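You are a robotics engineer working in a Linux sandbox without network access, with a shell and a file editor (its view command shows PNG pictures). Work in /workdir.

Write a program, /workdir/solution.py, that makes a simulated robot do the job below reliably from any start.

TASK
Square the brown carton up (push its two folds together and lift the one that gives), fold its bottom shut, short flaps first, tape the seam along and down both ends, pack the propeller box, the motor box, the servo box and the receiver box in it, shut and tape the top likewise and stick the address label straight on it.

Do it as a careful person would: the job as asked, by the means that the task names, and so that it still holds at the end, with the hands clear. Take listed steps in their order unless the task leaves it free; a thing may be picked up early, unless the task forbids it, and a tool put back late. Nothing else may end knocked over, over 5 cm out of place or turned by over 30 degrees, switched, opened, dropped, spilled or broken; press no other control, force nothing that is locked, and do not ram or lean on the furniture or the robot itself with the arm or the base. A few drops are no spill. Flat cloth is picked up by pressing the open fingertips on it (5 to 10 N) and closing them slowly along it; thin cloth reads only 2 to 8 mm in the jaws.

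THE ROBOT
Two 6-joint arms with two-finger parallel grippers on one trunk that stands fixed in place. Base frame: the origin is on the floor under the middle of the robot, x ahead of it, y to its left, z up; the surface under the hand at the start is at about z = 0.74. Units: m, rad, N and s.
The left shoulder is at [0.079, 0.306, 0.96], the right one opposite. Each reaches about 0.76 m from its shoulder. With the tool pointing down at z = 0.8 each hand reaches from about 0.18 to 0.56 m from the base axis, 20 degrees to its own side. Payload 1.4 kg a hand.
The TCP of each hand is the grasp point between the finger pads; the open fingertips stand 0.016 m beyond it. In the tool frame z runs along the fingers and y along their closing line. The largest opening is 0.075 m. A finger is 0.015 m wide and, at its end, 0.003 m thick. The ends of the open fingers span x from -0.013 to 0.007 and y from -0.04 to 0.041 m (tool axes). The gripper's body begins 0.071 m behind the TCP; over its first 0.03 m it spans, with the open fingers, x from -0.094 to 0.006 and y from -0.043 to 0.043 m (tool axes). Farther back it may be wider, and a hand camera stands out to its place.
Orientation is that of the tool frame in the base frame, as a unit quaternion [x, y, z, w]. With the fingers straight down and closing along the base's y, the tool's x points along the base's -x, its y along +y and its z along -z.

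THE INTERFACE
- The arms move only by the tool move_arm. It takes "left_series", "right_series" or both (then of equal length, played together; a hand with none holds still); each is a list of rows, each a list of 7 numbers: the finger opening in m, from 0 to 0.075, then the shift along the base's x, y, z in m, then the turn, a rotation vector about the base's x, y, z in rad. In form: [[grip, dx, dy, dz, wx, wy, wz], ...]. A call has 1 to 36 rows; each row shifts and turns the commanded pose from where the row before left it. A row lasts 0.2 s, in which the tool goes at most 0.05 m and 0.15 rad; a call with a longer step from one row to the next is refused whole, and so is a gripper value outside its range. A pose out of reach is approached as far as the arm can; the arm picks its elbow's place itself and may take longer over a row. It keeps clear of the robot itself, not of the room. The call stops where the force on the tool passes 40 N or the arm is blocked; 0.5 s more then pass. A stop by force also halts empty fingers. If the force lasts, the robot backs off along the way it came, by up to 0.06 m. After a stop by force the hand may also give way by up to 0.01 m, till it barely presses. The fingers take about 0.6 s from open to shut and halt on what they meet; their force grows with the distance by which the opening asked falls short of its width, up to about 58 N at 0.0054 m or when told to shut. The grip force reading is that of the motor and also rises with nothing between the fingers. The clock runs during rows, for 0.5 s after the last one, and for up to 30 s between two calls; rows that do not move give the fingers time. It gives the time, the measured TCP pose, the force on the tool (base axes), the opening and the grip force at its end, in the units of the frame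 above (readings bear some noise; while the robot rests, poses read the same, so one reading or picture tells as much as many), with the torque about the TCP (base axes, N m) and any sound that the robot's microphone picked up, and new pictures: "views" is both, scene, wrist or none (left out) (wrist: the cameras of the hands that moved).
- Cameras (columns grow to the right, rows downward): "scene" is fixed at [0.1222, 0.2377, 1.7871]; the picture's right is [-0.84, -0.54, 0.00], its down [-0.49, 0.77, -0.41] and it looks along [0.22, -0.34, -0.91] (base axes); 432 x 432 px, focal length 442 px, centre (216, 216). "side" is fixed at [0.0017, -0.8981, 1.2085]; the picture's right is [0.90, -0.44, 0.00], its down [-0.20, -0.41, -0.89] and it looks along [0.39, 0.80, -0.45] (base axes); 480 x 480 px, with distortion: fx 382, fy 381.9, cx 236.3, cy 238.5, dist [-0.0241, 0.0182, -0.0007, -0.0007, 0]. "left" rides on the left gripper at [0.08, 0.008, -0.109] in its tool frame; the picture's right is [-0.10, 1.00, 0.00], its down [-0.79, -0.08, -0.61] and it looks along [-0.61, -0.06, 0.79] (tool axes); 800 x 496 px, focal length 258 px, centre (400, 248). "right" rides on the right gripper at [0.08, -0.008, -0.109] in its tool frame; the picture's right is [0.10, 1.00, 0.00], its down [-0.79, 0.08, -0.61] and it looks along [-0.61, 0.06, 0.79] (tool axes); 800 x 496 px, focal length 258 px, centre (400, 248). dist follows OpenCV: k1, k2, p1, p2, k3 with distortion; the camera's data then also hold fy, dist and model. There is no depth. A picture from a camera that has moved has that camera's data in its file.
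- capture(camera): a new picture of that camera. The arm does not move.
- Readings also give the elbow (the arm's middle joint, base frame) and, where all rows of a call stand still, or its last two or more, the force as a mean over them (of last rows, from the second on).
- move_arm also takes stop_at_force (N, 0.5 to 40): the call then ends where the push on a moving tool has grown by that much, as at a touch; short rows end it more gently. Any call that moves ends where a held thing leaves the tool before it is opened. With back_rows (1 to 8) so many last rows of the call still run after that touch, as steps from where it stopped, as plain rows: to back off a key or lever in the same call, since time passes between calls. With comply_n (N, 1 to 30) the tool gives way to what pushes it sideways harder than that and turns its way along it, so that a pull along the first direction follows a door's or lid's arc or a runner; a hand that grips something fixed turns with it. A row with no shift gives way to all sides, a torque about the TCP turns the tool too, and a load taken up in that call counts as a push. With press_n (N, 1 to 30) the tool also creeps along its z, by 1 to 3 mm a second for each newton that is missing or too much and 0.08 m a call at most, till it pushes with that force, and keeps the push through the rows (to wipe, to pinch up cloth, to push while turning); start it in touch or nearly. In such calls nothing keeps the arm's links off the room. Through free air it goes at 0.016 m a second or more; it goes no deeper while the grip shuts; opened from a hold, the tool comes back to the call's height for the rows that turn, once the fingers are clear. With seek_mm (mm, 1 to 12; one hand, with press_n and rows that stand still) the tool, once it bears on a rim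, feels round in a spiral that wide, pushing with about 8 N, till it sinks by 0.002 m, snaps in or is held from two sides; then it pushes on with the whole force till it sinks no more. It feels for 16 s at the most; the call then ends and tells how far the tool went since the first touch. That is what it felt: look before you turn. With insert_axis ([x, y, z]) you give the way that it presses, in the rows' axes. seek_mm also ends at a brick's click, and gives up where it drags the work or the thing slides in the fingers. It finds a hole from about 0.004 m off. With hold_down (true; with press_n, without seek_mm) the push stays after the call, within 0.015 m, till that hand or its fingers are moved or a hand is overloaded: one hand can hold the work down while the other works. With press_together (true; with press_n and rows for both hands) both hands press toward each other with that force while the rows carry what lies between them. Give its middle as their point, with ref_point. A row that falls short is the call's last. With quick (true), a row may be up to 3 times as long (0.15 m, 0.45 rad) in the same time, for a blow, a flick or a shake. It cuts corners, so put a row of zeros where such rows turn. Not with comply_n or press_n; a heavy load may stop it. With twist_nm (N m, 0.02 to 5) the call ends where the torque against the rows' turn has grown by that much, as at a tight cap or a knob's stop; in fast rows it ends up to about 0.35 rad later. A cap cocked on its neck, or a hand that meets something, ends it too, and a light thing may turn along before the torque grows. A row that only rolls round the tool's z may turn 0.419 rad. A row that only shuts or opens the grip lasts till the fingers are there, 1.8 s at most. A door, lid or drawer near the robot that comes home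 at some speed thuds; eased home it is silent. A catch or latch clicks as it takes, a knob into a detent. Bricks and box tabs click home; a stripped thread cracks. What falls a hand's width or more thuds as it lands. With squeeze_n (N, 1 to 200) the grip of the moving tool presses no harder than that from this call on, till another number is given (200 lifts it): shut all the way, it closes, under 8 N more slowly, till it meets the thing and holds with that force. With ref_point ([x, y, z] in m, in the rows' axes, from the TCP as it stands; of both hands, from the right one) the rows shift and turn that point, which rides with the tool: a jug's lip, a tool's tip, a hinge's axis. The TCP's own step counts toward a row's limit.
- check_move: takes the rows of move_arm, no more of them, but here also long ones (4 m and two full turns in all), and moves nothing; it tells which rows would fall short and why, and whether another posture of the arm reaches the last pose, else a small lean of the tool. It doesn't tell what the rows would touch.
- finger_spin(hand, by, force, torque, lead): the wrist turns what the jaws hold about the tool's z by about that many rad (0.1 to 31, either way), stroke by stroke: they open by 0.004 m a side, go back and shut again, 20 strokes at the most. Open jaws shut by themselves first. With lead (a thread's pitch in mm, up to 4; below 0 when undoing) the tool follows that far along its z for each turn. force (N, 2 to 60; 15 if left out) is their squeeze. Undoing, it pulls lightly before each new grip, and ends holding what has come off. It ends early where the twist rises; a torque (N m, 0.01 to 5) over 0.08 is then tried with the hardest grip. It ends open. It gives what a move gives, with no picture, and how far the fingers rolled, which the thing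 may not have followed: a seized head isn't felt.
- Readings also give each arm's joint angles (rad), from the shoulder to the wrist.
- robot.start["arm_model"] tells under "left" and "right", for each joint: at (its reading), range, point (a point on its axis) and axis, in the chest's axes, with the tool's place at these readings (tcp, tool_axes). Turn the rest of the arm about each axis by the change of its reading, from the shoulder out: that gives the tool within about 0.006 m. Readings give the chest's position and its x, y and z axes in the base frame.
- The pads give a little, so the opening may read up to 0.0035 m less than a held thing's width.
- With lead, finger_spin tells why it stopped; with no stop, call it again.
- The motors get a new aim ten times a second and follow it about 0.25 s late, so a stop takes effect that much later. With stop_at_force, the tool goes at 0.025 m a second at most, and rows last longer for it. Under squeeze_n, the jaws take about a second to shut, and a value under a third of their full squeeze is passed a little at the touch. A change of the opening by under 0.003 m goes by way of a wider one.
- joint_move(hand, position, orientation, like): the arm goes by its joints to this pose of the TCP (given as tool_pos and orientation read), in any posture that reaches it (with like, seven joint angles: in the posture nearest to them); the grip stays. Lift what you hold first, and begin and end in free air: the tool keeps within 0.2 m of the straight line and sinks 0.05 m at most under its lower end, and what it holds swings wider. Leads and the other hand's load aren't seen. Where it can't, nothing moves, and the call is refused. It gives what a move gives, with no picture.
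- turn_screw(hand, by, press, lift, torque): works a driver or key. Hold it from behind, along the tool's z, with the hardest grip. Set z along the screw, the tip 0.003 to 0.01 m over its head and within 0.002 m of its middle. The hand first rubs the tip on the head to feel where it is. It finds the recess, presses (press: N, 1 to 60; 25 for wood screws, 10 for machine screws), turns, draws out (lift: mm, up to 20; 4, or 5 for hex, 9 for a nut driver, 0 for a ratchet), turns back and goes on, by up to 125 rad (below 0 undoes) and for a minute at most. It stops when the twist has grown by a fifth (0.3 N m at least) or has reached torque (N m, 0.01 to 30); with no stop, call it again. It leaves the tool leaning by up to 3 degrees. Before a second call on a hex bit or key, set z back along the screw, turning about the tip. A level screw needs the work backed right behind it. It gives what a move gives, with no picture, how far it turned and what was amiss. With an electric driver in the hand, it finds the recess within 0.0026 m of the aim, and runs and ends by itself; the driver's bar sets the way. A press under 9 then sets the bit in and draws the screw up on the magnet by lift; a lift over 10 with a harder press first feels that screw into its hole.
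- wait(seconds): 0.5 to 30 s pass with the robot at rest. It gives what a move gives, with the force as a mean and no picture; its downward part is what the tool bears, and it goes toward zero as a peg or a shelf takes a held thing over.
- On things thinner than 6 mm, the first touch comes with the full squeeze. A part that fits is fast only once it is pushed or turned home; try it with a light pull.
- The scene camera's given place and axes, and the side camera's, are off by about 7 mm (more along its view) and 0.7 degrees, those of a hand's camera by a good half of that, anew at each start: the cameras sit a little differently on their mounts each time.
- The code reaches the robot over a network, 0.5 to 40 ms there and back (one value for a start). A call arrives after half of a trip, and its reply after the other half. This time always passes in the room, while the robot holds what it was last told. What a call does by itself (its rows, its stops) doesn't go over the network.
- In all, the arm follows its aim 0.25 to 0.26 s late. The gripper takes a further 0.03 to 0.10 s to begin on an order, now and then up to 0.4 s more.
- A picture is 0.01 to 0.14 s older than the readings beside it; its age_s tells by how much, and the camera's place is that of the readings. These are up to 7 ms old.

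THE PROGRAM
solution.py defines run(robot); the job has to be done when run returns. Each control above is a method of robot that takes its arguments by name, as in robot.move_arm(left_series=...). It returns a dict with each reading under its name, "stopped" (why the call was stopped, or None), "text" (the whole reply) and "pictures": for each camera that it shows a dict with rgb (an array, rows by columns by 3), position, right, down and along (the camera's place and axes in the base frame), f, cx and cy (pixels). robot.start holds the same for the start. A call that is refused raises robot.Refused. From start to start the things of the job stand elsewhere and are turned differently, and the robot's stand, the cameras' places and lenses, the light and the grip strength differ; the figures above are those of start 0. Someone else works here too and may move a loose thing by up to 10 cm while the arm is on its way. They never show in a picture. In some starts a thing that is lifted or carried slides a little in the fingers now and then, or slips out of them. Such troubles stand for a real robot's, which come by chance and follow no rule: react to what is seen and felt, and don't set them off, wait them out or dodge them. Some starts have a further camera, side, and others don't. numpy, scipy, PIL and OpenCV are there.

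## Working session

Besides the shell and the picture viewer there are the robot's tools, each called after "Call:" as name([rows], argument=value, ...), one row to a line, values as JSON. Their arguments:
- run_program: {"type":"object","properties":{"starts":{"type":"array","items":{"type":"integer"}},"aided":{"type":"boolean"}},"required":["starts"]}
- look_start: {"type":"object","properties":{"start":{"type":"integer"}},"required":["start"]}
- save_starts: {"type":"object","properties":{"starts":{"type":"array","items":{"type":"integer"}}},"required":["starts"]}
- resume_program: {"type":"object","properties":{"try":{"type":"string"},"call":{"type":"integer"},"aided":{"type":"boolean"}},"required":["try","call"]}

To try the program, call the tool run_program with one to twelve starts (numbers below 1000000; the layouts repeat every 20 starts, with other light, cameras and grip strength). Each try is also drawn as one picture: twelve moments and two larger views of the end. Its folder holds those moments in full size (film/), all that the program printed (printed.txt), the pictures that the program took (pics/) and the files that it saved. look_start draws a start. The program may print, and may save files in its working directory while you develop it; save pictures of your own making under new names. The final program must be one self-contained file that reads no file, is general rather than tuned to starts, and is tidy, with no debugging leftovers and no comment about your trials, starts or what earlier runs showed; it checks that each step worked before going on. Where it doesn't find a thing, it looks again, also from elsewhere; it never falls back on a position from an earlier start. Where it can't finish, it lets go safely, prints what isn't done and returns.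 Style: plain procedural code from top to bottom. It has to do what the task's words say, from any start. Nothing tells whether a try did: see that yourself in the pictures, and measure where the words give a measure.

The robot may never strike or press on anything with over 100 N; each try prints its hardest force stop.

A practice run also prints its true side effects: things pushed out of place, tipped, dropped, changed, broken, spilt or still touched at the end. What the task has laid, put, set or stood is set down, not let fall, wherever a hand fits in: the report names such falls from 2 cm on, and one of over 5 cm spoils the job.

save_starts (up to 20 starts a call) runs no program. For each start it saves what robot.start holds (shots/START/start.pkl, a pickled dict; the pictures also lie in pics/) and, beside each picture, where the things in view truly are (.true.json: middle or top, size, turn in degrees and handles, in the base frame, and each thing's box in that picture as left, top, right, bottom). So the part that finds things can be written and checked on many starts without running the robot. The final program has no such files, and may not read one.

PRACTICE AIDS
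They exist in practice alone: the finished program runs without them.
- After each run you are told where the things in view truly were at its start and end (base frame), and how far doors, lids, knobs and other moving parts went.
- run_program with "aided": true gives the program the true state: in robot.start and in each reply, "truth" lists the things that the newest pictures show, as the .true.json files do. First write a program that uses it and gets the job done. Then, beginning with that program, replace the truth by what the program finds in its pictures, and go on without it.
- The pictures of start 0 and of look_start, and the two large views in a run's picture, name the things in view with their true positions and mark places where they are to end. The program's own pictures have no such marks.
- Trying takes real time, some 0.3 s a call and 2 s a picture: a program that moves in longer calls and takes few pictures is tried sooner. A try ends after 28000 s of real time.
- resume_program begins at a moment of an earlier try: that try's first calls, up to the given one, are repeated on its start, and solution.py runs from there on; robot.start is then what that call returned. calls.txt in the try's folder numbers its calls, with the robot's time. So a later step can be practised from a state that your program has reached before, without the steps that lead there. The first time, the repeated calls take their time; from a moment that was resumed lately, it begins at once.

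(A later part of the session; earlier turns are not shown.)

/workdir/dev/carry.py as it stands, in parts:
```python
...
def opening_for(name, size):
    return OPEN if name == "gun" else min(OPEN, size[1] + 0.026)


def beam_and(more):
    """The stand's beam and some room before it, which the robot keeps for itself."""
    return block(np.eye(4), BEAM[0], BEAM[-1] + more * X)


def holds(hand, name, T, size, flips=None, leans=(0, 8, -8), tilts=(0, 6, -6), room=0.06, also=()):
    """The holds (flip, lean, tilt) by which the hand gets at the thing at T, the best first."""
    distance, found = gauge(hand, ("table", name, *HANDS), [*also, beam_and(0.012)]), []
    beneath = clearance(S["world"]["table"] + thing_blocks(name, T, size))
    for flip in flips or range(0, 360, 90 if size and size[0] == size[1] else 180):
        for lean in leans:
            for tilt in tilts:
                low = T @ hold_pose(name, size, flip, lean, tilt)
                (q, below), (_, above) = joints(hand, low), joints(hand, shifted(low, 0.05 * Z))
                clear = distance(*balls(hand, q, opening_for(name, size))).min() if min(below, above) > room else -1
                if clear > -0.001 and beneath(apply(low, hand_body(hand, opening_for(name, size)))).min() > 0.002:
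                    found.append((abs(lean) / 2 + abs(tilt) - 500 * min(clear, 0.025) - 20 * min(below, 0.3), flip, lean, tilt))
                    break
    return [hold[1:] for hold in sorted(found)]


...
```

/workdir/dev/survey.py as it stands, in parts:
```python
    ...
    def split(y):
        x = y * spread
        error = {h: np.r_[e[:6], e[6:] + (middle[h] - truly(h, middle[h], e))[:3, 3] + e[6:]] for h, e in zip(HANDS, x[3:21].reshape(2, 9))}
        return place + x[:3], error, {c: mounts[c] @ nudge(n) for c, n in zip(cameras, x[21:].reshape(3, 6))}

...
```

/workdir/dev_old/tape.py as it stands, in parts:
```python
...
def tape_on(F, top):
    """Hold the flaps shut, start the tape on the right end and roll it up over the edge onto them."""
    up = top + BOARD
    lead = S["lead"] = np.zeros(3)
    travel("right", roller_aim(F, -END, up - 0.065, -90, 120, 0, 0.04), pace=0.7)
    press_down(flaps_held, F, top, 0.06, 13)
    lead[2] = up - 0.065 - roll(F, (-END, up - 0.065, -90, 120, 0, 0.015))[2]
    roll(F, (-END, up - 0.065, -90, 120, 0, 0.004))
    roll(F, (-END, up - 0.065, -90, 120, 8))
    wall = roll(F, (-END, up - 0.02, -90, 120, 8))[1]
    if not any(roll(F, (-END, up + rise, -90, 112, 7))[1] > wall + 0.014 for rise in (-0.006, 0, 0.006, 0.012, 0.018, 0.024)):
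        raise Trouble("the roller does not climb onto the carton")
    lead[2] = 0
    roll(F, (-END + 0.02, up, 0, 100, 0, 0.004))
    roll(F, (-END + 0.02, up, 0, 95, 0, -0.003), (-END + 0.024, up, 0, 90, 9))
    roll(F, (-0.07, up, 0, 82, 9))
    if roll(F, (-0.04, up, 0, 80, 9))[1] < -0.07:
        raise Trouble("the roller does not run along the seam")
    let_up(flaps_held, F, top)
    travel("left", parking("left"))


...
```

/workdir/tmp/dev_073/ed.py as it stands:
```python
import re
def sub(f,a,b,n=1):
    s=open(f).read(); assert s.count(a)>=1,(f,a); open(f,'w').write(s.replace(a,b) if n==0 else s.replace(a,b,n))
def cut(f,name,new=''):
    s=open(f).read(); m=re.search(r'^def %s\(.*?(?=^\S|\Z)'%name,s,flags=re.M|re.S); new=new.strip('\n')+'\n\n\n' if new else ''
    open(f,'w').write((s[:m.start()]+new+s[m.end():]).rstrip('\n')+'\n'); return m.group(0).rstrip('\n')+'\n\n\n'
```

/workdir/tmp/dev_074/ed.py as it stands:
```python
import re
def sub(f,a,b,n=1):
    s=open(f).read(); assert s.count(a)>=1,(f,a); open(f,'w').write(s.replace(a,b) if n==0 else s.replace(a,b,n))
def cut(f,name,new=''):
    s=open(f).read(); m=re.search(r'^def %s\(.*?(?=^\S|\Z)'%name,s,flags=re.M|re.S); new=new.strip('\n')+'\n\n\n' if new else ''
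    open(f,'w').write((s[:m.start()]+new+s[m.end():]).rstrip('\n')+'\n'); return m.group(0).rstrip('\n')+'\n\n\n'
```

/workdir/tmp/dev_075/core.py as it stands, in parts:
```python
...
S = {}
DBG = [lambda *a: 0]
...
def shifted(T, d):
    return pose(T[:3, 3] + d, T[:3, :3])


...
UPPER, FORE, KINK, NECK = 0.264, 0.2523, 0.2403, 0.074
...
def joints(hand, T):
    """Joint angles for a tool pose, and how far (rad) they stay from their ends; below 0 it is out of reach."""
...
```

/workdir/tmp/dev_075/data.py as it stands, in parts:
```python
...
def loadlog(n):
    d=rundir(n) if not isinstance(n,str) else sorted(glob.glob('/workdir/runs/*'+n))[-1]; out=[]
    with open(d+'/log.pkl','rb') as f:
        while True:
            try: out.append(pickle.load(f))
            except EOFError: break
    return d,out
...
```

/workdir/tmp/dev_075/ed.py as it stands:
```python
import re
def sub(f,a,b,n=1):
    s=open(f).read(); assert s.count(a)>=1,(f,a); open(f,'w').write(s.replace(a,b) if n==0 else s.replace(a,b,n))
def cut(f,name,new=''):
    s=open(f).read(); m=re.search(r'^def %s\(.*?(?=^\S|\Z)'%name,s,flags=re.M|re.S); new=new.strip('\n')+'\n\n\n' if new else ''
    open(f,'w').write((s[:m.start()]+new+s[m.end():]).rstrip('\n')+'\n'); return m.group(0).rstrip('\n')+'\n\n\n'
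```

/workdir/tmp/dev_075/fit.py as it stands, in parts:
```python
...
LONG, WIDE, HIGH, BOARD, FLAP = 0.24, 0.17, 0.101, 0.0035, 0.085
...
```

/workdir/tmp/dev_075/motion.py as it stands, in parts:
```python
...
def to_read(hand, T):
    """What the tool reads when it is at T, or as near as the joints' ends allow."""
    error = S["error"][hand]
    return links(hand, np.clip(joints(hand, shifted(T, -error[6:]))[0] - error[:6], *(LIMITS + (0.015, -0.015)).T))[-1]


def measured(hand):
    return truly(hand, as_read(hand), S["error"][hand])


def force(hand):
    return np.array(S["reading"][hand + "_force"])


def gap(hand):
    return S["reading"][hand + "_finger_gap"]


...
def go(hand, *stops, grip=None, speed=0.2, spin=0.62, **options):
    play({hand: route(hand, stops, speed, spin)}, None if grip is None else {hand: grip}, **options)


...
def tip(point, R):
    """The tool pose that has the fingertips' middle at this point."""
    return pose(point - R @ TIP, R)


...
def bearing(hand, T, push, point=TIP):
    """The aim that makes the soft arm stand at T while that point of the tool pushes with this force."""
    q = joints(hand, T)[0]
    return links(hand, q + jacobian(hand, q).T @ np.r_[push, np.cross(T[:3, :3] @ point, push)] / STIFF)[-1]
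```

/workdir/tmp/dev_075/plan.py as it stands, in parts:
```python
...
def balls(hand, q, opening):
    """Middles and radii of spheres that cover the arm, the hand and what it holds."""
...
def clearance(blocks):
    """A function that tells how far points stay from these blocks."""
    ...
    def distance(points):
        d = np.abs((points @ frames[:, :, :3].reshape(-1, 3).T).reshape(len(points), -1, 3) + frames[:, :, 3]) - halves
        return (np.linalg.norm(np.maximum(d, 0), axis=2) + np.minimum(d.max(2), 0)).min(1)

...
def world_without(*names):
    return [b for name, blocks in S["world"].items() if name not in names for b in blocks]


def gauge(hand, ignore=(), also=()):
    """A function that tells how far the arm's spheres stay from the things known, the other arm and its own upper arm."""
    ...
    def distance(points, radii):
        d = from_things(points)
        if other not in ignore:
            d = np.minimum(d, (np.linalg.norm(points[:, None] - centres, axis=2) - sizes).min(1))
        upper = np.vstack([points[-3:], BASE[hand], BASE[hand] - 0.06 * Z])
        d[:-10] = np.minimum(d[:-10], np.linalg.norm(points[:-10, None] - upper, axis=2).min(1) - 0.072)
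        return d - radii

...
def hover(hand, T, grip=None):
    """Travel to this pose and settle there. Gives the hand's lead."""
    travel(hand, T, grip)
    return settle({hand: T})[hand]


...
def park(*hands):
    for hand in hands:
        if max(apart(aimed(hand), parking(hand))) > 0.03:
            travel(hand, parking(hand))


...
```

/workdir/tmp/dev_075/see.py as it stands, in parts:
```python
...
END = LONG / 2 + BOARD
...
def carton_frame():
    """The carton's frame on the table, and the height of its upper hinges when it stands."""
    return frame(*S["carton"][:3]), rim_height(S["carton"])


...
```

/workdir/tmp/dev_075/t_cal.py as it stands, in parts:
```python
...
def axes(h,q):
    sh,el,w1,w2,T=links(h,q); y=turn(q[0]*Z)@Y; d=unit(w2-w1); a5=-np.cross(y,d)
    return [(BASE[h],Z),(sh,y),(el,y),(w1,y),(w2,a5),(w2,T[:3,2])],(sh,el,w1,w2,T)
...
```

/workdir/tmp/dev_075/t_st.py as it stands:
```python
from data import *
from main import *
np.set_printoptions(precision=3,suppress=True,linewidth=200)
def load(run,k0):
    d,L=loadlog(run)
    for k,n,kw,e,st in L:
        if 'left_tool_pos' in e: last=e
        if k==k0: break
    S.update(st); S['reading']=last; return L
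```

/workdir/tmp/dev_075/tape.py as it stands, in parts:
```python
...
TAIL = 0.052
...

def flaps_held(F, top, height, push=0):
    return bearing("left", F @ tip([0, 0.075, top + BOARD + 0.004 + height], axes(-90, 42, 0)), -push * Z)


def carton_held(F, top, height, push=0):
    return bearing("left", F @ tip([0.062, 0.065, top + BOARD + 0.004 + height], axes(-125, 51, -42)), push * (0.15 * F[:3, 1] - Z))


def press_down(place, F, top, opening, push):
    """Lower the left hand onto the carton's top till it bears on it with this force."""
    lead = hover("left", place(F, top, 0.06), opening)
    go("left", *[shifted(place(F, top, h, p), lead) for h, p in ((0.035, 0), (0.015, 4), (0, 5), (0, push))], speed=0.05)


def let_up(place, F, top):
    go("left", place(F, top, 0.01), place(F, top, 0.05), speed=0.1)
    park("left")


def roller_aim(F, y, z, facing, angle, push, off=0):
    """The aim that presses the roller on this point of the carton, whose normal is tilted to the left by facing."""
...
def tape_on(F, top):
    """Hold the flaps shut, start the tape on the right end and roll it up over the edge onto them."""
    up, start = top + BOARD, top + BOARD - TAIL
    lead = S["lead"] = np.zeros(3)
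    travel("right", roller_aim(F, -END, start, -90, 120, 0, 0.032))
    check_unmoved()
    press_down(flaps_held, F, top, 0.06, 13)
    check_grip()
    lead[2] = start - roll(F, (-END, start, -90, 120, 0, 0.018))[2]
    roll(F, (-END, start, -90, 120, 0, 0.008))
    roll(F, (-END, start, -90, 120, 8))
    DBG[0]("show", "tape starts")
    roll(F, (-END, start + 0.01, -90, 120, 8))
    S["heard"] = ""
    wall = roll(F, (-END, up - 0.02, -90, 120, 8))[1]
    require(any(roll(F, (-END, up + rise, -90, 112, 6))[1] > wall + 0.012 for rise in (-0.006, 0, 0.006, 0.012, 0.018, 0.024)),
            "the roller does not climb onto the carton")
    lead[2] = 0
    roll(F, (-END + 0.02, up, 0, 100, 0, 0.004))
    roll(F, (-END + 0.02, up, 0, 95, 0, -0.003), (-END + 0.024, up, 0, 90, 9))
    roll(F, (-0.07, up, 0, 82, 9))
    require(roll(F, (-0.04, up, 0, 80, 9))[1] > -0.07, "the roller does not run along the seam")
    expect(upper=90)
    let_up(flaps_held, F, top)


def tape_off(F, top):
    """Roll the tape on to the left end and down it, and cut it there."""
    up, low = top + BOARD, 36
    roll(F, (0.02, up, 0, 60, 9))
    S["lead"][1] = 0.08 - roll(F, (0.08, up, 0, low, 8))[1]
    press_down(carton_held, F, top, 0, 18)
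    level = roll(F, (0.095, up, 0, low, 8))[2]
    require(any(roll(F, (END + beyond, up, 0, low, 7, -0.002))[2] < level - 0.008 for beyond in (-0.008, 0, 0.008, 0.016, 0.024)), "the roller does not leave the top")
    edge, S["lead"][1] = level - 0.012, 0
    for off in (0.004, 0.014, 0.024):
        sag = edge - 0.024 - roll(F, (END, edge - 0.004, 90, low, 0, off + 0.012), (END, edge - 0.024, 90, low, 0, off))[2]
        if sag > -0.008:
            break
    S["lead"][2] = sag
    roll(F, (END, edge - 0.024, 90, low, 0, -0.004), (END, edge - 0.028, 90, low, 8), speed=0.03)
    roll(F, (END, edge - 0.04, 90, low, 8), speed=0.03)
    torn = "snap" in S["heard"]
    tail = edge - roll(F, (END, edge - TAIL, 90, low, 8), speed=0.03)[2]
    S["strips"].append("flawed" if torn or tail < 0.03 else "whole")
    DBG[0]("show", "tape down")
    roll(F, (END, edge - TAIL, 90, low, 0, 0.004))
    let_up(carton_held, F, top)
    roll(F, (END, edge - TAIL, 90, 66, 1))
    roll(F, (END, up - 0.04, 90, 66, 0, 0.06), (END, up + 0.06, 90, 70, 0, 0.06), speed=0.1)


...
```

```bash
cd /workdir/dev; grep -n "press_down\|let_up\|flaps_held\|carton_held" *.py | grep -v "^t_\|^tape.py"; python3 - <<'E'
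from ed import *
cut('tape.py','flaps_held','''def on_lid(F, point, R, slant=0):
    """A function that gives the left hand's aim for a height over this point of the carton, and a push on it."""
    return lambda height, push=0: bearing("left", F @ tip(point + (0.004 + height) * Z, R), push * (slant * F[:3, 1] - Z))''')
cut('tape.py','carton_held')
cut('tape.py','press_down','''def press_down(place, opening, push):
    """Lower the left hand onto the carton's top till it bears on it with this force."""
    lead = hover("left", place(0.06), opening)
    go("left", *[shifted(place(h, p), lead) for h, p in ((0.035, 0), (0.015, 4), (0, 5), (0, push))], speed=0.05)''')
cut('tape.py','let_up','''def let_up(place):
    go("left", place(0.01), place(0.05), speed=0.1)
    park("left")''')
sub('tape.py','''    lead = S["lead"] = np.zeros(3)
''','''    lead = S["lead"] = np.zeros(3)
    held = on_lid(F, np.array([0, 0.075, up]), axes(-90, 42, 0))
''')
sub('tape.py','press_down(flaps_held, F, top, 0.06, 13)','press_down(held, 0.06, 13)')
sub('tape.py','let_up(flaps_held, F, top)','let_up(held)')
sub('tape.py','press_down(carton_held, F, top, 0, 18)','press_down(held, 0, 18)')
sub('tape.py','let_up(carton_held, F, top)','let_up(held)')
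sub('tape.py','''    up, low = top + BOARD, 36
''','''    up = top + BOARD
    low, held = plan_left_end(F, up)
''')
sub('tape.py','def tape_off(F, top):','''def plan_left_end(F, up):
    """The gun's angle at the left end and the left hand's hold on the carton, such that the gun's handle passes under the left arm."""
    from_things, from_beam, found = gauge("left", ("right", "carton")), clearance([beam_and(0.018)]), []
    for low in (36, 32):
        steps = [(END + 0.016, up, 0, low, 7), (END, up, 90, low, 0, 0.026), (END, up - 0.03, 90, low, 8), (END, up - TAIL, 90, low, 8)]
        right = [balls("right", joints("right", to_read("right", roller_aim(F, *step)))[0], gap("right")) for step in steps]
        centres, sizes = (np.concatenate(part) for part in zip(*right))
        for azimuth in (-125, -115, -105, -135):
            for lean in (51, 45, 58):
                held = on_lid(F, np.array([0.062, 0.078, up]), axes(azimuth, lean, -42), 0.15)
                q, room = joints("left", to_read("left", held(0, 18)))
                points, radii = balls("left", q, 0)
                clear = [(np.linalg.norm(points[:, None] - centres, axis=2) - sizes - radii[:, None]).min(), from_things(points, radii).min() - 0.005,
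                         0.1 * (min(room, joints("left", held(0.06))[1]) - 0.03), (from_beam(centres) - sizes).min() if low < 36 else 1]
                found.append((min(*clear, 0.008), low, held))
                DBG[0]("left end", low, azimuth, lean, clear)
    return max(found, key=lambda f: f[0])[1:]


def tape_off(F, top):''')
E
cat > t_held.py <<'E'
from t_st import *
cases=[('075_start112',654),('074_start102',276),('074_start102',664),('075_start117',250),('075_start124',340),('075_start131',680),('074_start104',700)]
for run,k in cases:
    load(run,k); F,top=carton_frame(); out=[]; DBG[0]=lambda *a: out.append((min(*a[4],0.008),a[1:4],np.array(a[4])*1000))
    plan_left_end(F,top+BOARD); print(run,S['carton'][:3],max(out,key=lambda o:o[0])[1:])
E
python3 t_held.py; cat D; sed -n 1,200p wrap.py | grep -n "DBG\|def dbg\|quiet\|not in" | head
```

```text
075_start112 [ 0.414 -0.164  0.415] ((32, -115, 51), array([17.719, 56.639, 67.99 , 36.122]))
074_start102 [ 0.389 -0.123  0.579] ((32, -115, 51), array([  9.263, 127.899,  75.967, 110.363]))
074_start102 [ 0.388 -0.128  0.433] ((36, -115, 51), array([   8.957,   60.267,   66.937, 1000.   ]))
075_start117 [ 0.389 -0.15   0.557] ((32, -125, 51), array([ 10.809, 127.043,  66.82 , 109.073]))
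075_start124 [ 0.366 -0.154  0.62 ] ((36, -125, 51), array([  24.343,  106.605,   72.981, 1000.   ]))
075_start131 [ 0.377 -0.131  0.496] ((36, -125, 51), array([  18.181,   65.025,   62.418, 1000.   ]))
074_start104 [ 0.375 -0.157  0.444] ((36, -125, 51), array([  24.164,   66.141,   62.093, 1000.   ]))
#!/bin/bash
# D "layouts" "layouts": two dry runs side by side
cd /workdir/dev; export OMP_NUM_THREADS=1 OPENBLAS_NUM_THREADS=1
python3 dry.py $1 > ../tmp/d1.txt 2>&1 & python3 dry.py $2 > ../tmp/d2.txt 2>&1; wait
cat ../tmp/d1.txt ../tmp/d2.txt | grep "^==" | cut -c1-420; cat ../tmp/d1.txt ../tmp/d2.txt | grep -v "^==" | sort | cut -c1-150
8:def caller(n=2): return '<'.join([f.name for f in traceback.extract_stack() if f.name not in SKIP][::-1][:n])
16:        with open('log.pkl','ab') as f: pickle.dump((s.n,name,kw,e,{k:v for k,v in S.items() if k not in('robot','reading')}),f)
43:def dbg(tag,*a):
59:        print(f'call {S["robot"].n} trouble:',str(sys.exc_info()[1])[:90],'@','<'.join([f.name for f in traceback.extract_tb(sys.exc_info()[2]) if f.name not in SKIP+('require',)][::-1][:3]),file=S['robot'].std)
62:    L=Logged(robot); DBG[0]=dbg; first=0
```

```bash
cd /workdir/dev; python3 - <<'E'
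from ed import *
sub('tape.py','''                DBG[0]("left end", low, azimuth, lean, clear)
''','')
sub('tape.py','''    low, held = plan_left_end(F, up)
''','''    low, held = plan_left_end(F, up)
    DBG[0]("left end", low, held(0)[:3, 2])
''')
E
python3 - <<'E'
from t_st import *
import re
for run in ('075_start117','074_start110','073_start97'):
    d,L=loadlog(run); ks=[k for k,name,kw,e,st in L if name=='move_arm' and 'right_series' in kw and e['right_joint angles'][3]<0.5]
    txt=open(d+'/log.txt').read().split('\n'); i=[n for n,l in enumerate(txt) if l.startswith(f'#{ks[0]} ')][0]
    print(run,ks); print('\n'.join(l[:150] for l in txt[i:i+16] if 'spot' in l or 'shut' in l or 'take<' in l))
    load(run,ks[0]); print(np.degrees(S['error']['right'][:6]),S['error']['right'][6:]*1000,joints('right',measured('right')),measured('right')[:3,3])
E
```

```text
075_start117 [349, 351, 357, 499, 500, 504, 505, 506, 507, 508, 509, 510]
#352 t=673 take<fetch R e=-2,1,1 a=1 F=-4,-0,0 g=61.7 
#356 t=678 take<fetch R e=-0,1,-0 a=0 F=-2,-0,1 g=35.0 
  > shut propeller box 0.035
#357 t=680 take<fetch R e=-1,2,-6 a=1 F=3,-0,-1 g=35.0 
[ 0.255 -0.286  0.179 -2.934 -1.432  0.365] [-12.592  -1.737   1.775] (array([-0.027,  1.167,  0.739,  1.236,  0.009,  1.805]), np.float64(0.1839552291010429)) [ 0.585 -0.269  0.8  ]
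074_start110 [398, 400, 403, 404, 405, 406, 408, 409, 410]
  > spot motor box [0.368 0.121 0.148] 0.72 0.64 [0.002 0.002 0.009] | err [6. 6.] 0 z 0.020 age 0
  > spot motor box [ 0.362  0.12  -1.422] 0.71 0.67 [0.002 0.002 0.01 ] | err [-0.  5.] 1 z 0.020 age 0
#403 t=733 take<fetch R e=1,-2,3 a=1 F=0,0,1 g=75.0 
#407 t=737 take<fetch R e=0,-2,3 a=1 F=-2,-2,0 g=75.0 
#409 t=740 take<fetch R e=-1,-3,-3 a=1 F=1,2,-2 g=51.0 
  > shut motor box 0.051
#410 t=742 take<fetch R e=2,-0,-5 a=0 F=-0,0,-1 g=51.0 
[ 0.88  -0.348  0.045 -1.806 -1.627  3.437] [-7.243 -6.146  0.862] (array([ 0.902,  1.157,  0.644,  1.216, -0.077,  0.761]), np.float64(0.10096523008480474)) [0.363 0.113 0.824]
073_start97 [335, 476, 477, 481, 482, 483, 485, 486, 487]
  > spot propeller box [ 0.569 -0.269  1.311] 0.61 0.96 [0.002 0.002 0.006] | err [-8. -4.] 0 z 0.017 age 0
#337 t=631 take<fetch R e=-4,-1,2 a=1 F=-1,1,0 g=61.8 
#341 t=634 take<fetch R e=-3,-1,5 a=1 F=0,-0,1 g=61.8 
#343 t=638 take<fetch R e=0,-1,3 a=1 F=-5,-0,1 g=35.0 
  > shut propeller box 0.035
#344 t=640 take<fetch R e=-1,0,-1 a=0 F=3,0,-1 g=35.0 
[ 0.482 -0.225  0.056 -2.76  -1.538  0.559] [-12.318  -2.589   1.024] (array([-0.02 ,  1.129,  0.731,  1.242, -0.005,  1.848]), np.float64(0.17583724231551612)) [ 0.593 -0.269  0.82 ]
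```

```bash
cd /workdir/dev; python3 - <<'E'
from ed import *
sub('carry.py','''                (q, below), (_, above) = joints(hand, low), joints(hand, shifted(low, 0.05 * Z))
                clear = distance(*balls(hand, q, opening_for(name, size))).min() if min(below, above) > room else -1
''','''                (q, below), high = joints(hand, low), shifted(low, 0.05 * Z)
                reached = below > room and min(joints(hand, high)[1], stretch_left(hand, low), stretch_left(hand, high)) > room
                clear = distance(*balls(hand, q, opening_for(name, size))).min() if reached else -1
''')
sub('motion.py','''def measured(hand):''','''def stretch_left(hand, T):
    """How far (rad) the elbow reads from straight with the tool at T. The readings go astray near there."""
    return joints(hand, shifted(T, -S["error"][hand][6:]))[0][2] - KINK - 0.2


def measured(hand):''')
E
grep -n "error" dry.py | head -5; ./D "0 1 2 3 4 5 6" "10 12 14 15 17 18 19"
```

```text
Still running in the background as job /tmp/bash_jobs.1000/723d8404a4c6 (pid 19126).
```

```bash
cat /tmp/bash_jobs.1000/723d8404a4c6/stdout /tmp/bash_jobs.1000/723d8404a4c6/stderr | cut -c1-330
```

```text
== 0 t=981 calls=448 cpu=78 gun:r(180, 0, 0)->[ 240 -640]-10 pro:r(0, 0, 0)->[ 480 -600]90 mot:l(180, 0, 0)->[280  60]30 rec:r(180, 0, 0)->[ 200 -520]60 [0,0] [12,0] ser:l(180, 0, 0)->[300  80]30 (-20,90)
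== 1 t=981 calls=462 cpu=79 gun:r(180, -15, 0)->[ 460 -440]-10 pro:r(0, 10, 0)->[ 240 -420]120 ser:l(180, 0, 0)->[300 200]-0 [0,-12] [12,0] gun:r(180, 0, 0)->[ 400 -400]40 mot:l(0, 0, 0)->[260 100]-0 rec:l(0, 0, 0)->[260  80]30 (10,90)
== 2 t=922 calls=416 cpu=95 gun:r(180, -15, 0)->[ 260 -500]-0 pro:r(180, -10, 0)->[ 480 -480]90 rec:r(0, -10, -16)->[ 220 -360]-0 [6,0] ser:l(0, 0, 0)->[320 120]-0 (0,90)
== 3 t=951 calls=432 cpu=111 gun:r(180, 0, 0)->[ 520 -500]40 pro:r(180, -10, -8)->[ 300 -480]120 [12,0] mot:r(270, -20, 0)->[ 280 -300]30 ser:l(0, 0, 0)->[360  80]-0 rec:l(180, 0, 0)->[360  80]-0 (-10,90)
== 4 t=963 calls=436 cpu=71 gun:r(180, 0, 0)->[ 280 -580]-0 pro:r(0, 0, 0)->[ 500 -460]60 ser:r(0, 0, 0)->[ 200 -480]90 [-12,-6] [0,0] rec:l(180, 0, 0)->[280  80]30 (0,90)
== 5 t=949 calls=431 cpu=68 gun:r(180, 0, 0)->[ 280 -560]-0 pro:r(0, 0, 0)->[ 500 -460]60 mot:l(180, 0, 0)->[300 120]-0 [0,0] ser:l(180, 10, 0)->[300  80]30 rec:l(0, 0, 0)->[300  80]30 (0,90)
== 6 t=955 calls=443 cpu=114 gun:r(180, 0, 0)->[ 420 -540]-10 pro:r(180, -10, -8)->[ 280 -460]30 [6,0] gun:r(180, 0, 0)->[ 460 -440]40 mot:l(90, 0, 0)->[380 100]-0 ser:l(0, 0, 0)->[380  80]-0 rec:l(0, 0, 0)->[380  80]-0 (0,90)
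== 10 t=925 calls=418 cpu=77 gun:r(180, -10, 0)->[ 260 -540]-0 pro:r(180, 0, 0)->[ 480 -540]90 [0,0] ser:l(0, 0, 0)->[320  80]-0 rec:l(0, 0, 0)->[320  80]-0 (0,90)
== 12 t=921 calls=416 cpu=84 gun:r(180, 0, 0)->[ 300 -520]10 pro:r(0, 0, 24)->[ 560 -540]90 [24,0] ser:l(0, 0, 0)->[360 100]90 rec:r(0, 20, -8)->[ 300 -300]120 (-20,-90)
== 14 t=904 calls=401 cpu=70 gun:r(180, 0, 0)->[ 200 -620]-0 pro:r(180, 0, 8)->[ 460 -640]60 mot:l(180, 0, 0)->[280  40]60 [0,0] (-40,-90)
== 15 t=942 calls=442 cpu=88 gun:r(180, -15, 0)->[ 460 -440]-10 pro:r(0, 20, 0)->[ 260 -400]60 [0,0] gun:r(180, 0, 0)->[ 420 -400]40 mot:l(90, 0, 0)->[280 100]30 ser:l(0, 0, 0)->[280 100]30 rec:l(0, 0, 0)->[280 100]30 (0,90)
== 17 t=914 calls=405 cpu=192 gun:r(180, 0, 0)->[ 280 -580]-0 [6,-6] mot:l(0, 0, 0)->[340 140]-0 ser:l(0, 0, 0)->[300  60]60 (0,90)
== 18 t=939 calls=433 cpu=75 gun:r(180, 0, 0)->[ 200 -520]-0 pro:r(180, 0, 0)->[ 480 -540]-0 mot:l(0, 0, 0)->[260 120]-0 [0,0] [6,0] ser:l(0, 0, 0)->[260  80]60 (0,90)
== 19 t=909 calls=403 cpu=100 gun:r(180, -15, 0)->[ 280 -580]-0 [6,-6] ser:l(0, 0, 0)->[340  80]-0 rec:l(180, 0, 0)->[340  80]-0 (0,90)
carry<clamp_and_carry<stand_up l label 12:2
carry<clamp_and_carry<turn_over l motor box 19:4
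carry<clamp_and_carry<turn_over l motor box 4:2
clamp_and_carry<stand_up l label 12:1
clamp_and_carry<turn_over l motor box 4:2
let_up<tape_off<tape_seam b arms 12:-20 15:-20
let_up<tape_off<tape_seam b arms 1:-20 2:-20 6:-20
lower<stow<pack r carton 0:-5 1:-5 2:-5 3:-5 4:-5 5:-5 6:-5
lower<stow<pack r carton 10:-5 12:-5 14:-5 15:-5 17:-5 18:-5 19:-5
press_down<tape_off<tape_seam b arms 0:-0 1:-3 2:-3 3:-0 4:-0 5:-0 6:-2
press_down<tape_off<tape_seam b arms 10:-0 12:-2 14:-0 15:-3 17:-0 18:-0 19:-0
put<move<make_room r J3 14:0
release<put<move l motor box 0:-1 1:-1 5:-1 6:-1
release<put<move l motor box 14:-1 15:-1 17:-1 18:-1
release<put<move l receiver box 10:-0 15:-0 19:-0
release<put<move l receiver box 1:-0 3:-0 4:-0 5:-0 6:-0
release<put<move l servo box 0:-1 1:-1 2:-1 3:-1 5:-1 6:-1
release<put<move l servo box 10:-1 12:-1 15:-1 17:-1 18:-1 19:-1
release<put<move r gun 10:-5 15:-6 19:-6
release<put<move r gun 1:-6 2:-6
release<put<move r motor box 3:-1
release<put<move r propeller box 0:-1 1:-1 2:-1 3:-1 4:-1 5:-1 6:-1
release<put<move r propeller box 10:-1 12:-1 14:-1 15:-1 18:-1
release<put<move r receiver box 0:-0 2:-0
release<put<move r receiver box 12:0
release<put<move r servo box 4:-1
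release<stow<pack r carton 10:-5 12:-5 14:-5 15:-5 17:-5 19:-5
release<stow<pack r carton 1:-5 2:-5 3:-5 4:-5 5:-5 6:-5
roll<tape_off<tape_seam b arms 0:4 1:-12 2:-12 3:4 4:3 5:4 6:-11
roll<tape_off<tape_seam b arms 10:4 12:-11 14:4 15:-12 17:4 18:4 19:4
roll<tape_off<tape_seam r stand 4:0
sink<meet_folds<drag r gun 4:1
sink<meet_folds<open_up r gun 4:3
take<move<make_room r stand 1:-2 2:-2 3:1
take<move<make_room r table 12:4
take<move<make_room r table 2:3
travel<hover<press_down b arms 12:-3 15:-2
travel<hover<press_down b arms 1:-2 2:-2 6:-3
```

```bash
cd /workdir/dev; ls -la ../tmp/*.txt ../tmp/dry | head -20; grep -h "tape_off\|press_down" ../tmp/dryall.txt ../tmp/dd.txt | cut -c1-170 | head; grep -n "arms" dry.py | cut -c1-260
```

```text
-rw-r--r-- 1 agent agent 2400 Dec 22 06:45 ../tmp/d1.txt
-rw-r--r-- 1 agent agent 2005 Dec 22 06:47 ../tmp/d2.txt
-rw-r--r-- 1 agent agent 5866 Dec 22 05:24 ../tmp/dd.txt
-rw-r--r-- 1 agent agent 4862 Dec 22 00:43 ../tmp/dryall.txt

../tmp/dry:
total 540
drwxr-xr-x  2 agent agent   4096 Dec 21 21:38 .
drwxr-xr-x 11 agent agent   4096 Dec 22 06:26 ..
-rw-r--r--  1 agent agent 538215 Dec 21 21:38 log.pkl
-rw-r--r--  1 agent agent   2266 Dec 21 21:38 log.txt
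let_up<tape_off<tape_seam b arms 0:1 1:2 2:2 3:1 4:1 5:1 6:1 7:1 8:1 9:1
let_up<tape_off<tape_seam b arms 10:1 11:2 12:1 13:1 14:1 15:2 16:1 17:1 18:1 19:1
press_down<tape_off<tape_seam b arms 0:0 1:0 2:0 3:0 4:0 5:0 6:0 7:0 8:0 9:0
press_down<tape_off<tape_seam b arms 10:0 11:0 12:0 13:0 14:0 15:0 16:0 17:0 18:0 19:0
roll<tape_off<tape_seam r stand 11:1 16:1
roll<tape_off<tape_seam r stand 4:1
let_up<tape_off<tape_seam b arms 0:1 2:2 4:1 6:1 8:1 10:1 12:1 14:1 16:1 18:1
let_up<tape_off<tape_seam b arms 1:2 3:1 5:1 7:1 9:1 11:2 13:1 15:2 17:1 19:1
press_down<tape_off<tape_seam b arms 0:1 2:-3 4:1 6:0 8:0 10:1 12:-1 14:1 16:1 18:1
press_down<tape_off<tape_seam b arms 1:-3 3:1 5:1 7:1 9:1 11:1 13:1 15:-3 17:1 19:1
46:                if d<0.004: notes[(w,'b','arms')]=min(notes.get((w,'b','arms'),1),d)
```

```bash
cd /workdir/dev; python3 - <<'E'
from ed import *
cut('tape.py','plan_left_end','''def plan_left_end(F, up):
    """The gun's angle at the left end and the left hand's hold on the carton, such that the gun's handle passes under the left arm."""
    def spheres(hand, poses):
        return [np.concatenate(part) for part in zip(*[balls(hand, joints(hand, to_read(hand, T))[0], 0.022 * (hand == "right")) for T in poses])]

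    def between(a, b):
        return (np.linalg.norm(a[0][:, None] - b[0], axis=2) - a[1][:, None] - b[1]).min()

    from_things, from_beam, found = clearance(world_without("carton")), clearance([beam_and(0.018)]), []
    for low in (36, 32):
        steps = [(y, up, 0, low, 8) for y in (0.08, 0.1, END, END + 0.016)] + [(END, up, 90, low, 0, 0.026), (END, up - 0.024, 90, low, 0, 0.004),
                                                                             (END, up - 0.03, 90, low, 8), (END, up - TAIL, 90, low, 8), (END, up - TAIL, 90, low, 0, 0.004)]
        aims = [roller_aim(F, *step) for step in steps]
        rolling, waiting = spheres("right", aims), spheres("right", aims[::len(aims) - 1])
        for azimuth in (-125, -120, -115, -130):
            for lean in (51, 45, 58):
                held = on_lid(F, np.array([0.062, 0.078, up]), axes(azimuth, lean, -42), 0.15)
                pressing, lifted = spheres("left", [held(0, 18)]), spheres("left", [held(0.01), held(0.04)])
                clear = [between(pressing, rolling), between(lifted, waiting), (from_things(pressing[0]) - pressing[1]).min() - 0.005,
                         0.1 * (min(joints("left", held(*at))[1] for at in ((0, 18), (0.04,))) - 0.03), (from_beam(rolling[0]) - rolling[1]).min() + (low == 36)]
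                DBG[0]("left end", low, azimuth, lean, clear)
                found.append((min(*clear, 0.008), low, held))
    return max(found, key=lambda f: f[0])[1:]''')
sub('tape.py','hover("left", place(0.06), opening)','hover("left", place(height), opening)')
sub('tape.py','def press_down(place, opening, push):','def press_down(place, height, opening, push):')
sub('tape.py','for h, p in ((0.035, 0), (0.015, 4)','for h, p in ((0.03, 0), (0.015, 4)')
sub('tape.py','press_down(held, 0.06, 13)','press_down(held, 0.06, 0.06, 13)')
sub('tape.py','press_down(held, 0, 18)','press_down(held, 0.04, 0, 18)')
sub('tape.py','place(0.01), place(0.05)','place(0.01), place(0.04)')
E
cat > t_held.py <<'E'
from t_st import *
import re
for d in sorted(glob.glob('/workdir/runs/07[45]_*')):
    run=d.split('/')[-1]; ks=[int(m[1]) for m in re.finditer(r'^#(\d+) t=\d+ let_up<tape_on',open(d+'/log.txt').read(),re.M)][:2]
    for k in ks:
        load(run,k); F,top=carton_frame(); out=[]; DBG[0]=lambda *a: out.append((min(*a[4],0.008),a[1:4],(np.array(a[4])*1000).round()))
        plan_left_end(F,top+BOARD); b=max(out,key=lambda o:o[0]); print(run[9:],S['carton'][:3],b[1],b[2][:2],'default',out[0][2][:2])
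E
python3 t_held.py
```

```text
100 [ 0.392 -0.152  0.59 ] (36, -125, 51) [ 9. 25.] default [ 9. 25.]
100 [ 0.386 -0.149  0.482] (36, -125, 51) [19. 26.] default [19. 26.]
101 [ 0.387 -0.128  0.563] (36, -125, 51) [ 9. 32.] default [ 9. 32.]
101 [ 0.387 -0.131  0.444] (36, -120, 51) [ 9. 19.] default [ 3. 29.]
102 [ 0.389 -0.123  0.579] (36, -125, 58) [10. 30.] default [ 6. 29.]
102 [ 0.388 -0.128  0.433] (36, -120, 58) [10. 26.] default [-1. 30.]
103 [ 0.387 -0.152  0.578] (36, -125, 51) [16. 35.] default [16. 35.]
103 [ 0.389 -0.155  0.436] (36, -125, 51) [17. 33.] default [17. 33.]
104 [ 0.368 -0.151  0.584] (36, -125, 51) [17. 15.] default [17. 15.]
104 [ 0.375 -0.157  0.444] (36, -125, 51) [ 9. 10.] default [ 9. 10.]
105 [ 0.389 -0.154  0.589] (36, -125, 51) [16. 23.] default [16. 23.]
105 [ 0.398 -0.159  0.467] (36, -125, 51) [18. 22.] default [18. 22.]
106 [ 0.399 -0.149  0.582] (36, -125, 51) [10. 36.] default [10. 36.]
106 [ 0.403 -0.156  0.459] (36, -125, 58) [ 9. 29.] default [ 7. 26.]
107 [ 0.383 -0.151  0.579] (36, -125, 51) [15. 21.] default [15. 21.]
107 [ 0.402 -0.155  0.472] (36, -125, 51) [17. 23.] default [17. 23.]
108 [ 0.386 -0.144  0.578] (36, -125, 51) [13. 31.] default [13. 31.]
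108 [ 0.386 -0.144  0.465] (36, -125, 51) [10. 27.] default [10. 27.]
109 [ 0.388 -0.149  0.567] (36, -125, 58) [11. 41.] default [ 7. 36.]
109 [ 0.401 -0.16   0.476] (36, -125, 51) [11. 27.] default [11. 27.]
110 [ 0.391 -0.151  0.572] (36, -125, 51) [10. 13.] default [10. 13.]
110 [ 0.386 -0.156  0.475] (36, -125, 51) [15. 13.] default [15. 13.]
111 [ 0.367 -0.13   0.591] (36, -125, 51) [20. 20.] default [20. 20.]
111 [ 0.376 -0.137  0.445] (36, -125, 51) [15. 18.] default [15. 18.]
112 [ 0.402 -0.153  0.619] (36, -125, 51) [19. 26.] default [19. 26.]
112 [ 0.414 -0.164  0.415] (32, -120, 51) [10. 26.] default [-4. 19.]
113 [ 0.387 -0.148  0.585] (36, -125, 51) [16. 34.] default [16. 34.]
113 [ 0.39  -0.154  0.492] (36, -125, 51) [24. 33.] default [24. 33.]
115 [ 0.389 -0.12   0.566] (36, -130, 58) [10. 36.] default [ 4. 29.]
115 [ 0.387 -0.126  0.428] (36, -120, 58) [11. 28.] default [ 1. 28.]
116 [ 0.365 -0.149  0.596] (36, -125, 51) [24. 33.] default [24. 33.]
116 [ 0.364 -0.16   0.503] (36, -125, 51) [21. 30.] default [21. 30.]
117 [ 0.389 -0.15   0.557] (36, -130, 58) [11. 12.] default [ 7. 11.]
117 [ 0.398 -0.151  0.446] (36, -125, 51) [11. 10.] default [11. 10.]
119 [ 0.39  -0.153  0.594] (36, -125, 51) [18. 23.] default [18. 23.]
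119 [ 0.393 -0.154  0.445] (36, -125, 51) [13. 22.] default [13. 22.]
120 [ 0.388 -0.156  0.617] (36, -125, 51) [25. 32.] default [25. 32.]
120 [ 0.38  -0.148  0.465] (36, -125, 51) [21. 31.] default [21. 31.]
124 [ 0.366 -0.154  0.62 ] (36, -125, 51) [21. 18.] default [21. 18.]
124 [ 0.377 -0.16   0.478] (36, -125, 51) [15. 15.] default [15. 15.]
131 [ 0.367 -0.123  0.559] (36, -125, 51) [ 9. 18.] default [ 9. 18.]
131 [ 0.377 -0.131  0.496] (36, -125, 51) [14. 16.] default [14. 16.]
138 [ 0.373 -0.151  0.587] (36, -125, 51) [21. 25.] default [21. 25.]
138 [ 0.388 -0.162  0.499] (36, -125, 51) [ 9. 25.] default [ 9. 25.]
```

```bash
cd /workdir/dev; python3 - <<'E'
from ed import *
sub('tape.py','''                DBG[0]("left end", low, azimuth, lean, clear)
''','')
E
./D "1 6" "12 15" | grep -v "^release\|^lower" | cut -c1-140
```

```text
== 1 t=980 calls=462 cpu=79 gun:r(180, -15, 0)->[ 460 -440]-10 pro:r(0, 10, 0)->[ 240 -420]120 ser:l(180, 0, 0)->[300 200]-0 [0,-12] [12,0] 
== 6 t=954 calls=443 cpu=106 gun:r(180, 0, 0)->[ 420 -540]-10 pro:r(180, -10, -8)->[ 280 -460]30 [6,0] gun:r(180, 0, 0)->[ 460 -440]40 mot:l
== 12 t=920 calls=416 cpu=83 gun:r(180, 0, 0)->[ 300 -520]10 pro:r(0, 0, 24)->[ 560 -540]90 [24,0] ser:l(0, 0, 0)->[360 100]90 rec:r(0, 20, 
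== 15 t=941 calls=442 cpu=82 gun:r(180, -15, 0)->[ 460 -440]-10 pro:r(0, 20, 0)->[ 260 -400]60 [0,0] gun:r(180, 0, 0)->[ 420 -400]40 mot:l(9
carry<clamp_and_carry<stand_up l label 12:2
clamp_and_carry<stand_up l label 12:1
press_down<tape_off<tape_seam b arms 12:0 15:0
press_down<tape_off<tape_seam b arms 1:0 6:0
take<move<make_room r stand 1:-2
take<move<make_room r table 12:4
```

```bash
cd /workdir/dev; python3 build.py dev - 0; mkdir -p ../tmp/dev_077; cp core.py cam.py body.py motion.py plan.py fit.py survey.py see.py carry.py handle.py flaps.py tape.py pack.py label.py main.py ../tmp/dev_077/
```

```text
2451 lines
```

Call:
run_program(starts=[152,154,158,157,141,146,143,149,150,155,142,159], aided=true)

```text
start 152: the program ran to its end; ended at 1365 s after 754 calls; force stops 0; side effects: none; picture: runs/077_start152/film.png
truly, at the start (base frame, m): brown carton middle [0.476, -0.1, 0.742], turned -102.0 degrees; propeller box middle [0.627, -0.215, 0.757], turned -105.0 degrees; brown carton inside top [0.432, -0.091, 0.828], turned -102.0 degrees; motor box middle [0.357, 0.08, 0.76], turned 92.0 degrees; servo box middle [0.416, 0.255, 0.758], turned -114.0 degrees; receiver box middle [0.467, 0.091, 0.753], turned -169.0 degrees; address label middle [0.618, 0.109, 0.815], turned -80.0 degrees; brown carton back bottom flap middle [0.35, -0.248, 0.752], turned to 0.0 degrees (shut 90.0, open 0.0); brown carton front bottom flap middle [0.384, -0.082, 0.742], turned to 0.0 degrees (shut 90.0, open 0.0); brown carton left bottom flap middle [0.395, -0.048, 0.749], turned to 0.0 degrees (shut 90.0, open 0.0); brown carton right bottom flap middle [0.347, -0.283, 0.745], turned to -0.0 degrees (shut 90.0, open 0.0); brown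 carton back wall middle [0.442, -0.267, 0.752], turned to 178.0 degrees (shut 90.0, open 0.0); brown carton left wall middle [0.483, -0.066, 0.749], turned to 2.0 degrees (shut 90.0, open 0.0); brown carton right wall middle [0.435, -0.301, 0.745], turned to 2.0 degrees (shut 90.0, open 0.0); brown carton back top flap middle [0.534, -0.286, 0.752], turned to 0.0 degrees (shut 90.0, open 0.0); brown carton front top flap middle [0.568, -0.119, 0.742], turned to 0.0 degrees (shut 90.0, open 0.0)
truly, at the end (base frame, m): brown carton middle [0.484, -0.132, 0.792], turned -65.0 degrees; address label middle [0.441, -0.156, 0.845], turned -158.0 degrees; red tape gun middle [0.292, -0.544, 0.769], turned 11.0 degrees; brown carton right top flap middle [0.438, -0.243, 0.839], turned to 90.0 degrees (shut 90.0, open 0.0); brown carton right wall middle [0.457, -0.282, 0.792], turned to 87.8 degrees (shut 90.0, open 0.0); brown carton back wall middle [0.329, -0.21, 0.792], turned to 92.2 degrees (shut 90.0, open 0.0); brown carton back top flap middle [0.368, -0.192, 0.843], turned to 89.9 degrees (shut 90.0, open 0.0); folded t-shirt middle [0.113, -0.827, 0.769], turned 169.0 degrees; folded t-shirt middle [0.122, -0.832, 0.749], turned 166.0 degrees; brown carton front top flap middle [0.444, -0.15, 0.843], turned to 90.3 degrees (shut 90.0, open 0.0); brown carton left top flap middle [0.375, -0.099, 0.839], turned to 90.0 degrees (shut 90.0, open 0.0)
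truly, parts that move: brown carton back bottom flap turns from 90 (shut) to 0 (open) degrees: 0 at the start, -0.1 to 90.3 on the way, 90 at the end; brown carton front bottom flap turns from 90 (shut) to 0 (open) degrees: 0 at the start, -1.1 to 90.4 on the way, 90 at the end; brown carton left bottom flap turns from 90 (shut) to 0 (open) degrees: 0 at the start, -21.7 to 154 on the way, 89.8 at the end; brown carton right bottom flap turns from 90 (shut) to 0 (open) degrees: -0 at the start, -1.5 to 150.9 on the way, 89.8 at the end; brown carton back wall turns from 90 (shut) to 0 (open) degrees: 178 at the start, 45 to 178 on the way, 92.2 at the end; brown carton left wall turns from 90 (shut) to 0 (open) degrees: 2 at the start, 2 to 135 on the way, 87.8 at the end; brown carton right wall turns from 90 (shut) to 0 (open) degrees: 2 at the start, 2 to 135 on the way, 87.8 at the end; brown carton back top flap turns from 90 (shut) to 0 (open) degrees: 0 at the start, -1 to 90.3 on the way, 89.9 at the end
end: call 754 t 1363.2 wall 1562 mid 0.406 -0.171 0.052 yaw -65 tilt 90 BB=90 BT=90 FT=90 LT=90 LW=88 RT=90

start 154: the program ran to its end; ended at 1385 s after 802 calls; force stops 0; side effects: none; picture: runs/077_start154/film.png
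truly, at the start (base frame, m): brown carton middle [0.37, -0.203, 0.742], turned -95.0 degrees; propeller box middle [0.527, -0.315, 0.757], turned -105.0 degrees; brown carton inside top [0.326, -0.199, 0.828], turned -95.0 degrees; motor box middle [0.33, -0.006, 0.76], turned -89.0 degrees; servo box middle [0.29, 0.128, 0.758], turned 58.0 degrees; receiver box middle [0.44, 0.072, 0.753], turned -52.0 degrees; address label middle [0.594, -0.021, 0.815], turned -99.0 degrees; brown carton left wall middle [0.374, -0.168, 0.749], turned to 2.0 degrees (shut 90.0, open 0.0); brown carton left bottom flap middle [0.284, -0.16, 0.749], turned to 0.0 degrees (shut 90.0, open 0.0); brown carton front bottom flap middle [0.277, -0.195, 0.742], turned to 0.0 degrees (shut 90.0, open 0.0); brown carton back wall middle [0.355, -0.373, 0.752], turned to 178.0 degrees (shut 90.0, open 0.0); brown carton back bottom flap middle [0.261, -0.364, 0.752], turned to 0.0 degrees (shut 90.0, open 0.0); brown carton left top flap middle [0.463, -0.177, 0.749], turned to 0.0 degrees (shut 90.0, open 0.0); brown carton front top flap middle [0.464, -0.212, 0.742], turned to 0.0 degrees (shut 90.0, open 0.0); brown carton right bottom flap middle [0.262, -0.399, 0.745], turned to -0.0 degrees (shut 90.0, open 0.0); brown carton right wall middle [0.351, -0.408, 0.745], turned to 2.0 degrees (shut 90.0, open 0.0)
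truly, at the end (base frame, m): brown carton middle [0.469, -0.134, 0.792], turned -63.0 degrees; address label middle [0.427, -0.156, 0.845], turned -154.0 degrees; red tape gun middle [0.448, -0.484, 0.769], turned 80.0 degrees; brown carton right top flap middle [0.426, -0.246, 0.839], turned to 89.9 degrees (shut 90.0, open 0.0); brown carton right wall middle [0.447, -0.284, 0.792], turned to 88.0 degrees (shut 90.0, open 0.0); brown carton back top flap middle [0.354, -0.197, 0.843], turned to 89.9 degrees (shut 90.0, open 0.0); brown carton back wall middle [0.316, -0.216, 0.792], turned to 92.0 degrees (shut 90.0, open 0.0); brown carton front top flap middle [0.43, -0.153, 0.843], turned to 90.2 degrees (shut 90.0, open 0.0); brown carton left top flap middle [0.358, -0.104, 0.839], turned to 89.9 degrees (shut 90.0, open 0.0)
truly, parts that move: brown carton left wall turns from 90 (shut) to 0 (open) degrees: 2 at the start, 2 to 135 on the way, 88 at the end; brown carton left bottom flap turns from 90 (shut) to 0 (open) degrees: 0 at the start, -21.4 to 151.8 on the way, 89.8 at the end; brown carton front bottom flap turns from 90 (shut) to 0 (open) degrees: 0 at the start, -1.5 to 90.3 on the way, 90 at the end; brown carton back wall turns from 90 (shut) to 0 (open) degrees: 178 at the start, 45 to 178 on the way, 92 at the end; brown carton back bottom flap turns from 90 (shut) to 0 (open) degrees: 0 at the start, -0.9 to 90.3 on the way, 90 at the end; brown carton left top flap turns from 90 (shut) to 0 (open) degrees: 0 at the start, 0 to 94.2 on the way, 89.9 at the end; brown carton front top flap turns from 90 (shut) to 0 (open) degrees: 0 at the start, -1.5 to 90.3 on the way, 90.2 at the end; brown carton right bottom flap turns from 90 (shut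) to 0 (open) degrees: -0 at the start, -0.7 to 145.2 on the way, 89.8 at the end
call 617 trouble: stopped in row 31 (right hand): the held thing left the tool; the commanded pose is now th @ travel<tape_on<tape_seam
end: call 802 t 1383.4 wall 1574 mid 0.392 -0.175 0.052 yaw -63 tilt 90 BT=90 FT=90 LT=90 LW=88 RT=90

start 158: the program ran to its end; ended at 1433 s after 827 calls; force stops 0; side effects: none; picture: runs/077_start158/film.png
truly, at the start (base frame, m): brown carton middle [0.31, -0.116, 0.742], turned -85.0 degrees; propeller box middle [0.51, -0.138, 0.757], turned -84.0 degrees; brown carton inside top [0.265, -0.12, 0.828], turned -85.0 degrees; motor box middle [0.274, 0.072, 0.76], turned 132.0 degrees; servo box middle [0.419, 0.217, 0.758], turned -99.0 degrees; receiver box middle [0.382, 0.086, 0.753], turned -18.0 degrees; address label middle [0.535, 0.111, 0.815], turned -130.0 degrees; brown carton left wall middle [0.306, -0.081, 0.749], turned to 2.0 degrees (shut 90.0, open 0.0); brown carton left bottom flap middle [0.217, -0.089, 0.749], turned to 0.0 degrees (shut 90.0, open 0.0); brown carton front bottom flap middle [0.216, -0.125, 0.742], turned to 0.0 degrees (shut 90.0, open 0.0); brown carton left top flap middle [0.396, -0.073, 0.749], turned to 0.0 degrees (shut 90.0, open 0.0); brown carton front top flap middle [0.403, -0.108, 0.742], turned to 0.0 degrees (shut 90.0, open 0.0); brown carton back wall middle [0.325, -0.286, 0.752], turned to 178.0 degrees (shut 90.0, open 0.0); brown carton back bottom flap middle [0.231, -0.294, 0.752], turned to 0.0 degrees (shut 90.0, open 0.0); brown carton back top flap middle [0.418, -0.277, 0.752], turned to 0.0 degrees (shut 90.0, open 0.0); label feeder middle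 [0.554, 0.094, 0.777], turned -130.0 degrees
truly, at the end (base frame, m): brown carton middle [0.457, -0.129, 0.792], turned -60.0 degrees; address label middle [0.42, -0.155, 0.845], turned -150.0 degrees; red tape gun middle [0.297, -0.602, 0.769], turned 9.0 degrees; brown carton right top flap middle [0.422, -0.244, 0.839], turned to 90.0 degrees (shut 90.0, open 0.0); brown carton right wall middle [0.445, -0.281, 0.792], turned to 87.8 degrees (shut 90.0, open 0.0); brown carton back wall middle [0.31, -0.222, 0.792], turned to 92.2 degrees (shut 90.0, open 0.0); brown carton back top flap middle [0.347, -0.2, 0.843], turned to 90.0 degrees (shut 90.0, open 0.0); brown carton back bottom flap middle [0.347, -0.2, 0.742], turned to 90.0 degrees (shut 90.0, open 0.0); brown carton front top flap middle [0.419, -0.151, 0.843], turned to 90.2 degrees (shut 90.0, open 0.0); brown carton left top flap middle [0.345, -0.107, 0.839], turned to 89.9 degrees (shut 90.0, open 0.0); washing basket middle [0.394, -0.852, 0.775], turned 167.0 degrees; brown carton front bottom flap middle [0.419, -0.151, 0.742], turned to 90.0 degrees (shut 90.0, open 0.0)
truly, parts that move: brown carton left wall turns from 90 (shut) to 0 (open) degrees: 2 at the start, 2 to 135 on the way, 87.8 at the end; brown carton left bottom flap turns from 90 (shut) to 0 (open) degrees: 0 at the start, -21.8 to 147.8 on the way, 89.8 at the end; brown carton front bottom flap turns from 90 (shut) to 0 (open) degrees: 0 at the start, -1.5 to 90.3 on the way, 90 at the end; brown carton left top flap turns from 90 (shut) to 0 (open) degrees: 0 at the start, 0 to 93.1 on the way, 89.9 at the end; brown carton front top flap turns from 90 (shut) to 0 (open) degrees: 0 at the start, -2 to 90.3 on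 the way, 90.2 at the end; brown carton back wall turns from 90 (shut) to 0 (open) degrees: 178 at the start, 45 to 178 on the way, 92.2 at the end; brown carton back bottom flap turns from 90 (shut) to 0 (open) degrees: 0 at the start, -1.4 to 90.3 on the way, 90 at the end; brown carton back top flap turns from 90 (shut) to 0 (open) degrees: 0 at the start, -2.1 to 90.3 on the way, 90 at the end
call 17 trouble: an arm fell short @ travel<survey<look_round
call 682 trouble: stopped in row 13 (right hand): the held thing left the tool; the commanded pose is now th @ travel<tape_on<tape_seam
end: call 827 t 1431.1 wall 1616 mid 0.384 -0.175 0.052 yaw -60 tilt 90 BT=90 FB=90 FT=90 LT=90 LW=88 RT=90

start 157: the program ran to its end; ended at 1360 s after 735 calls; force stops 0; side effects: none; picture: runs/077_start157/film.png
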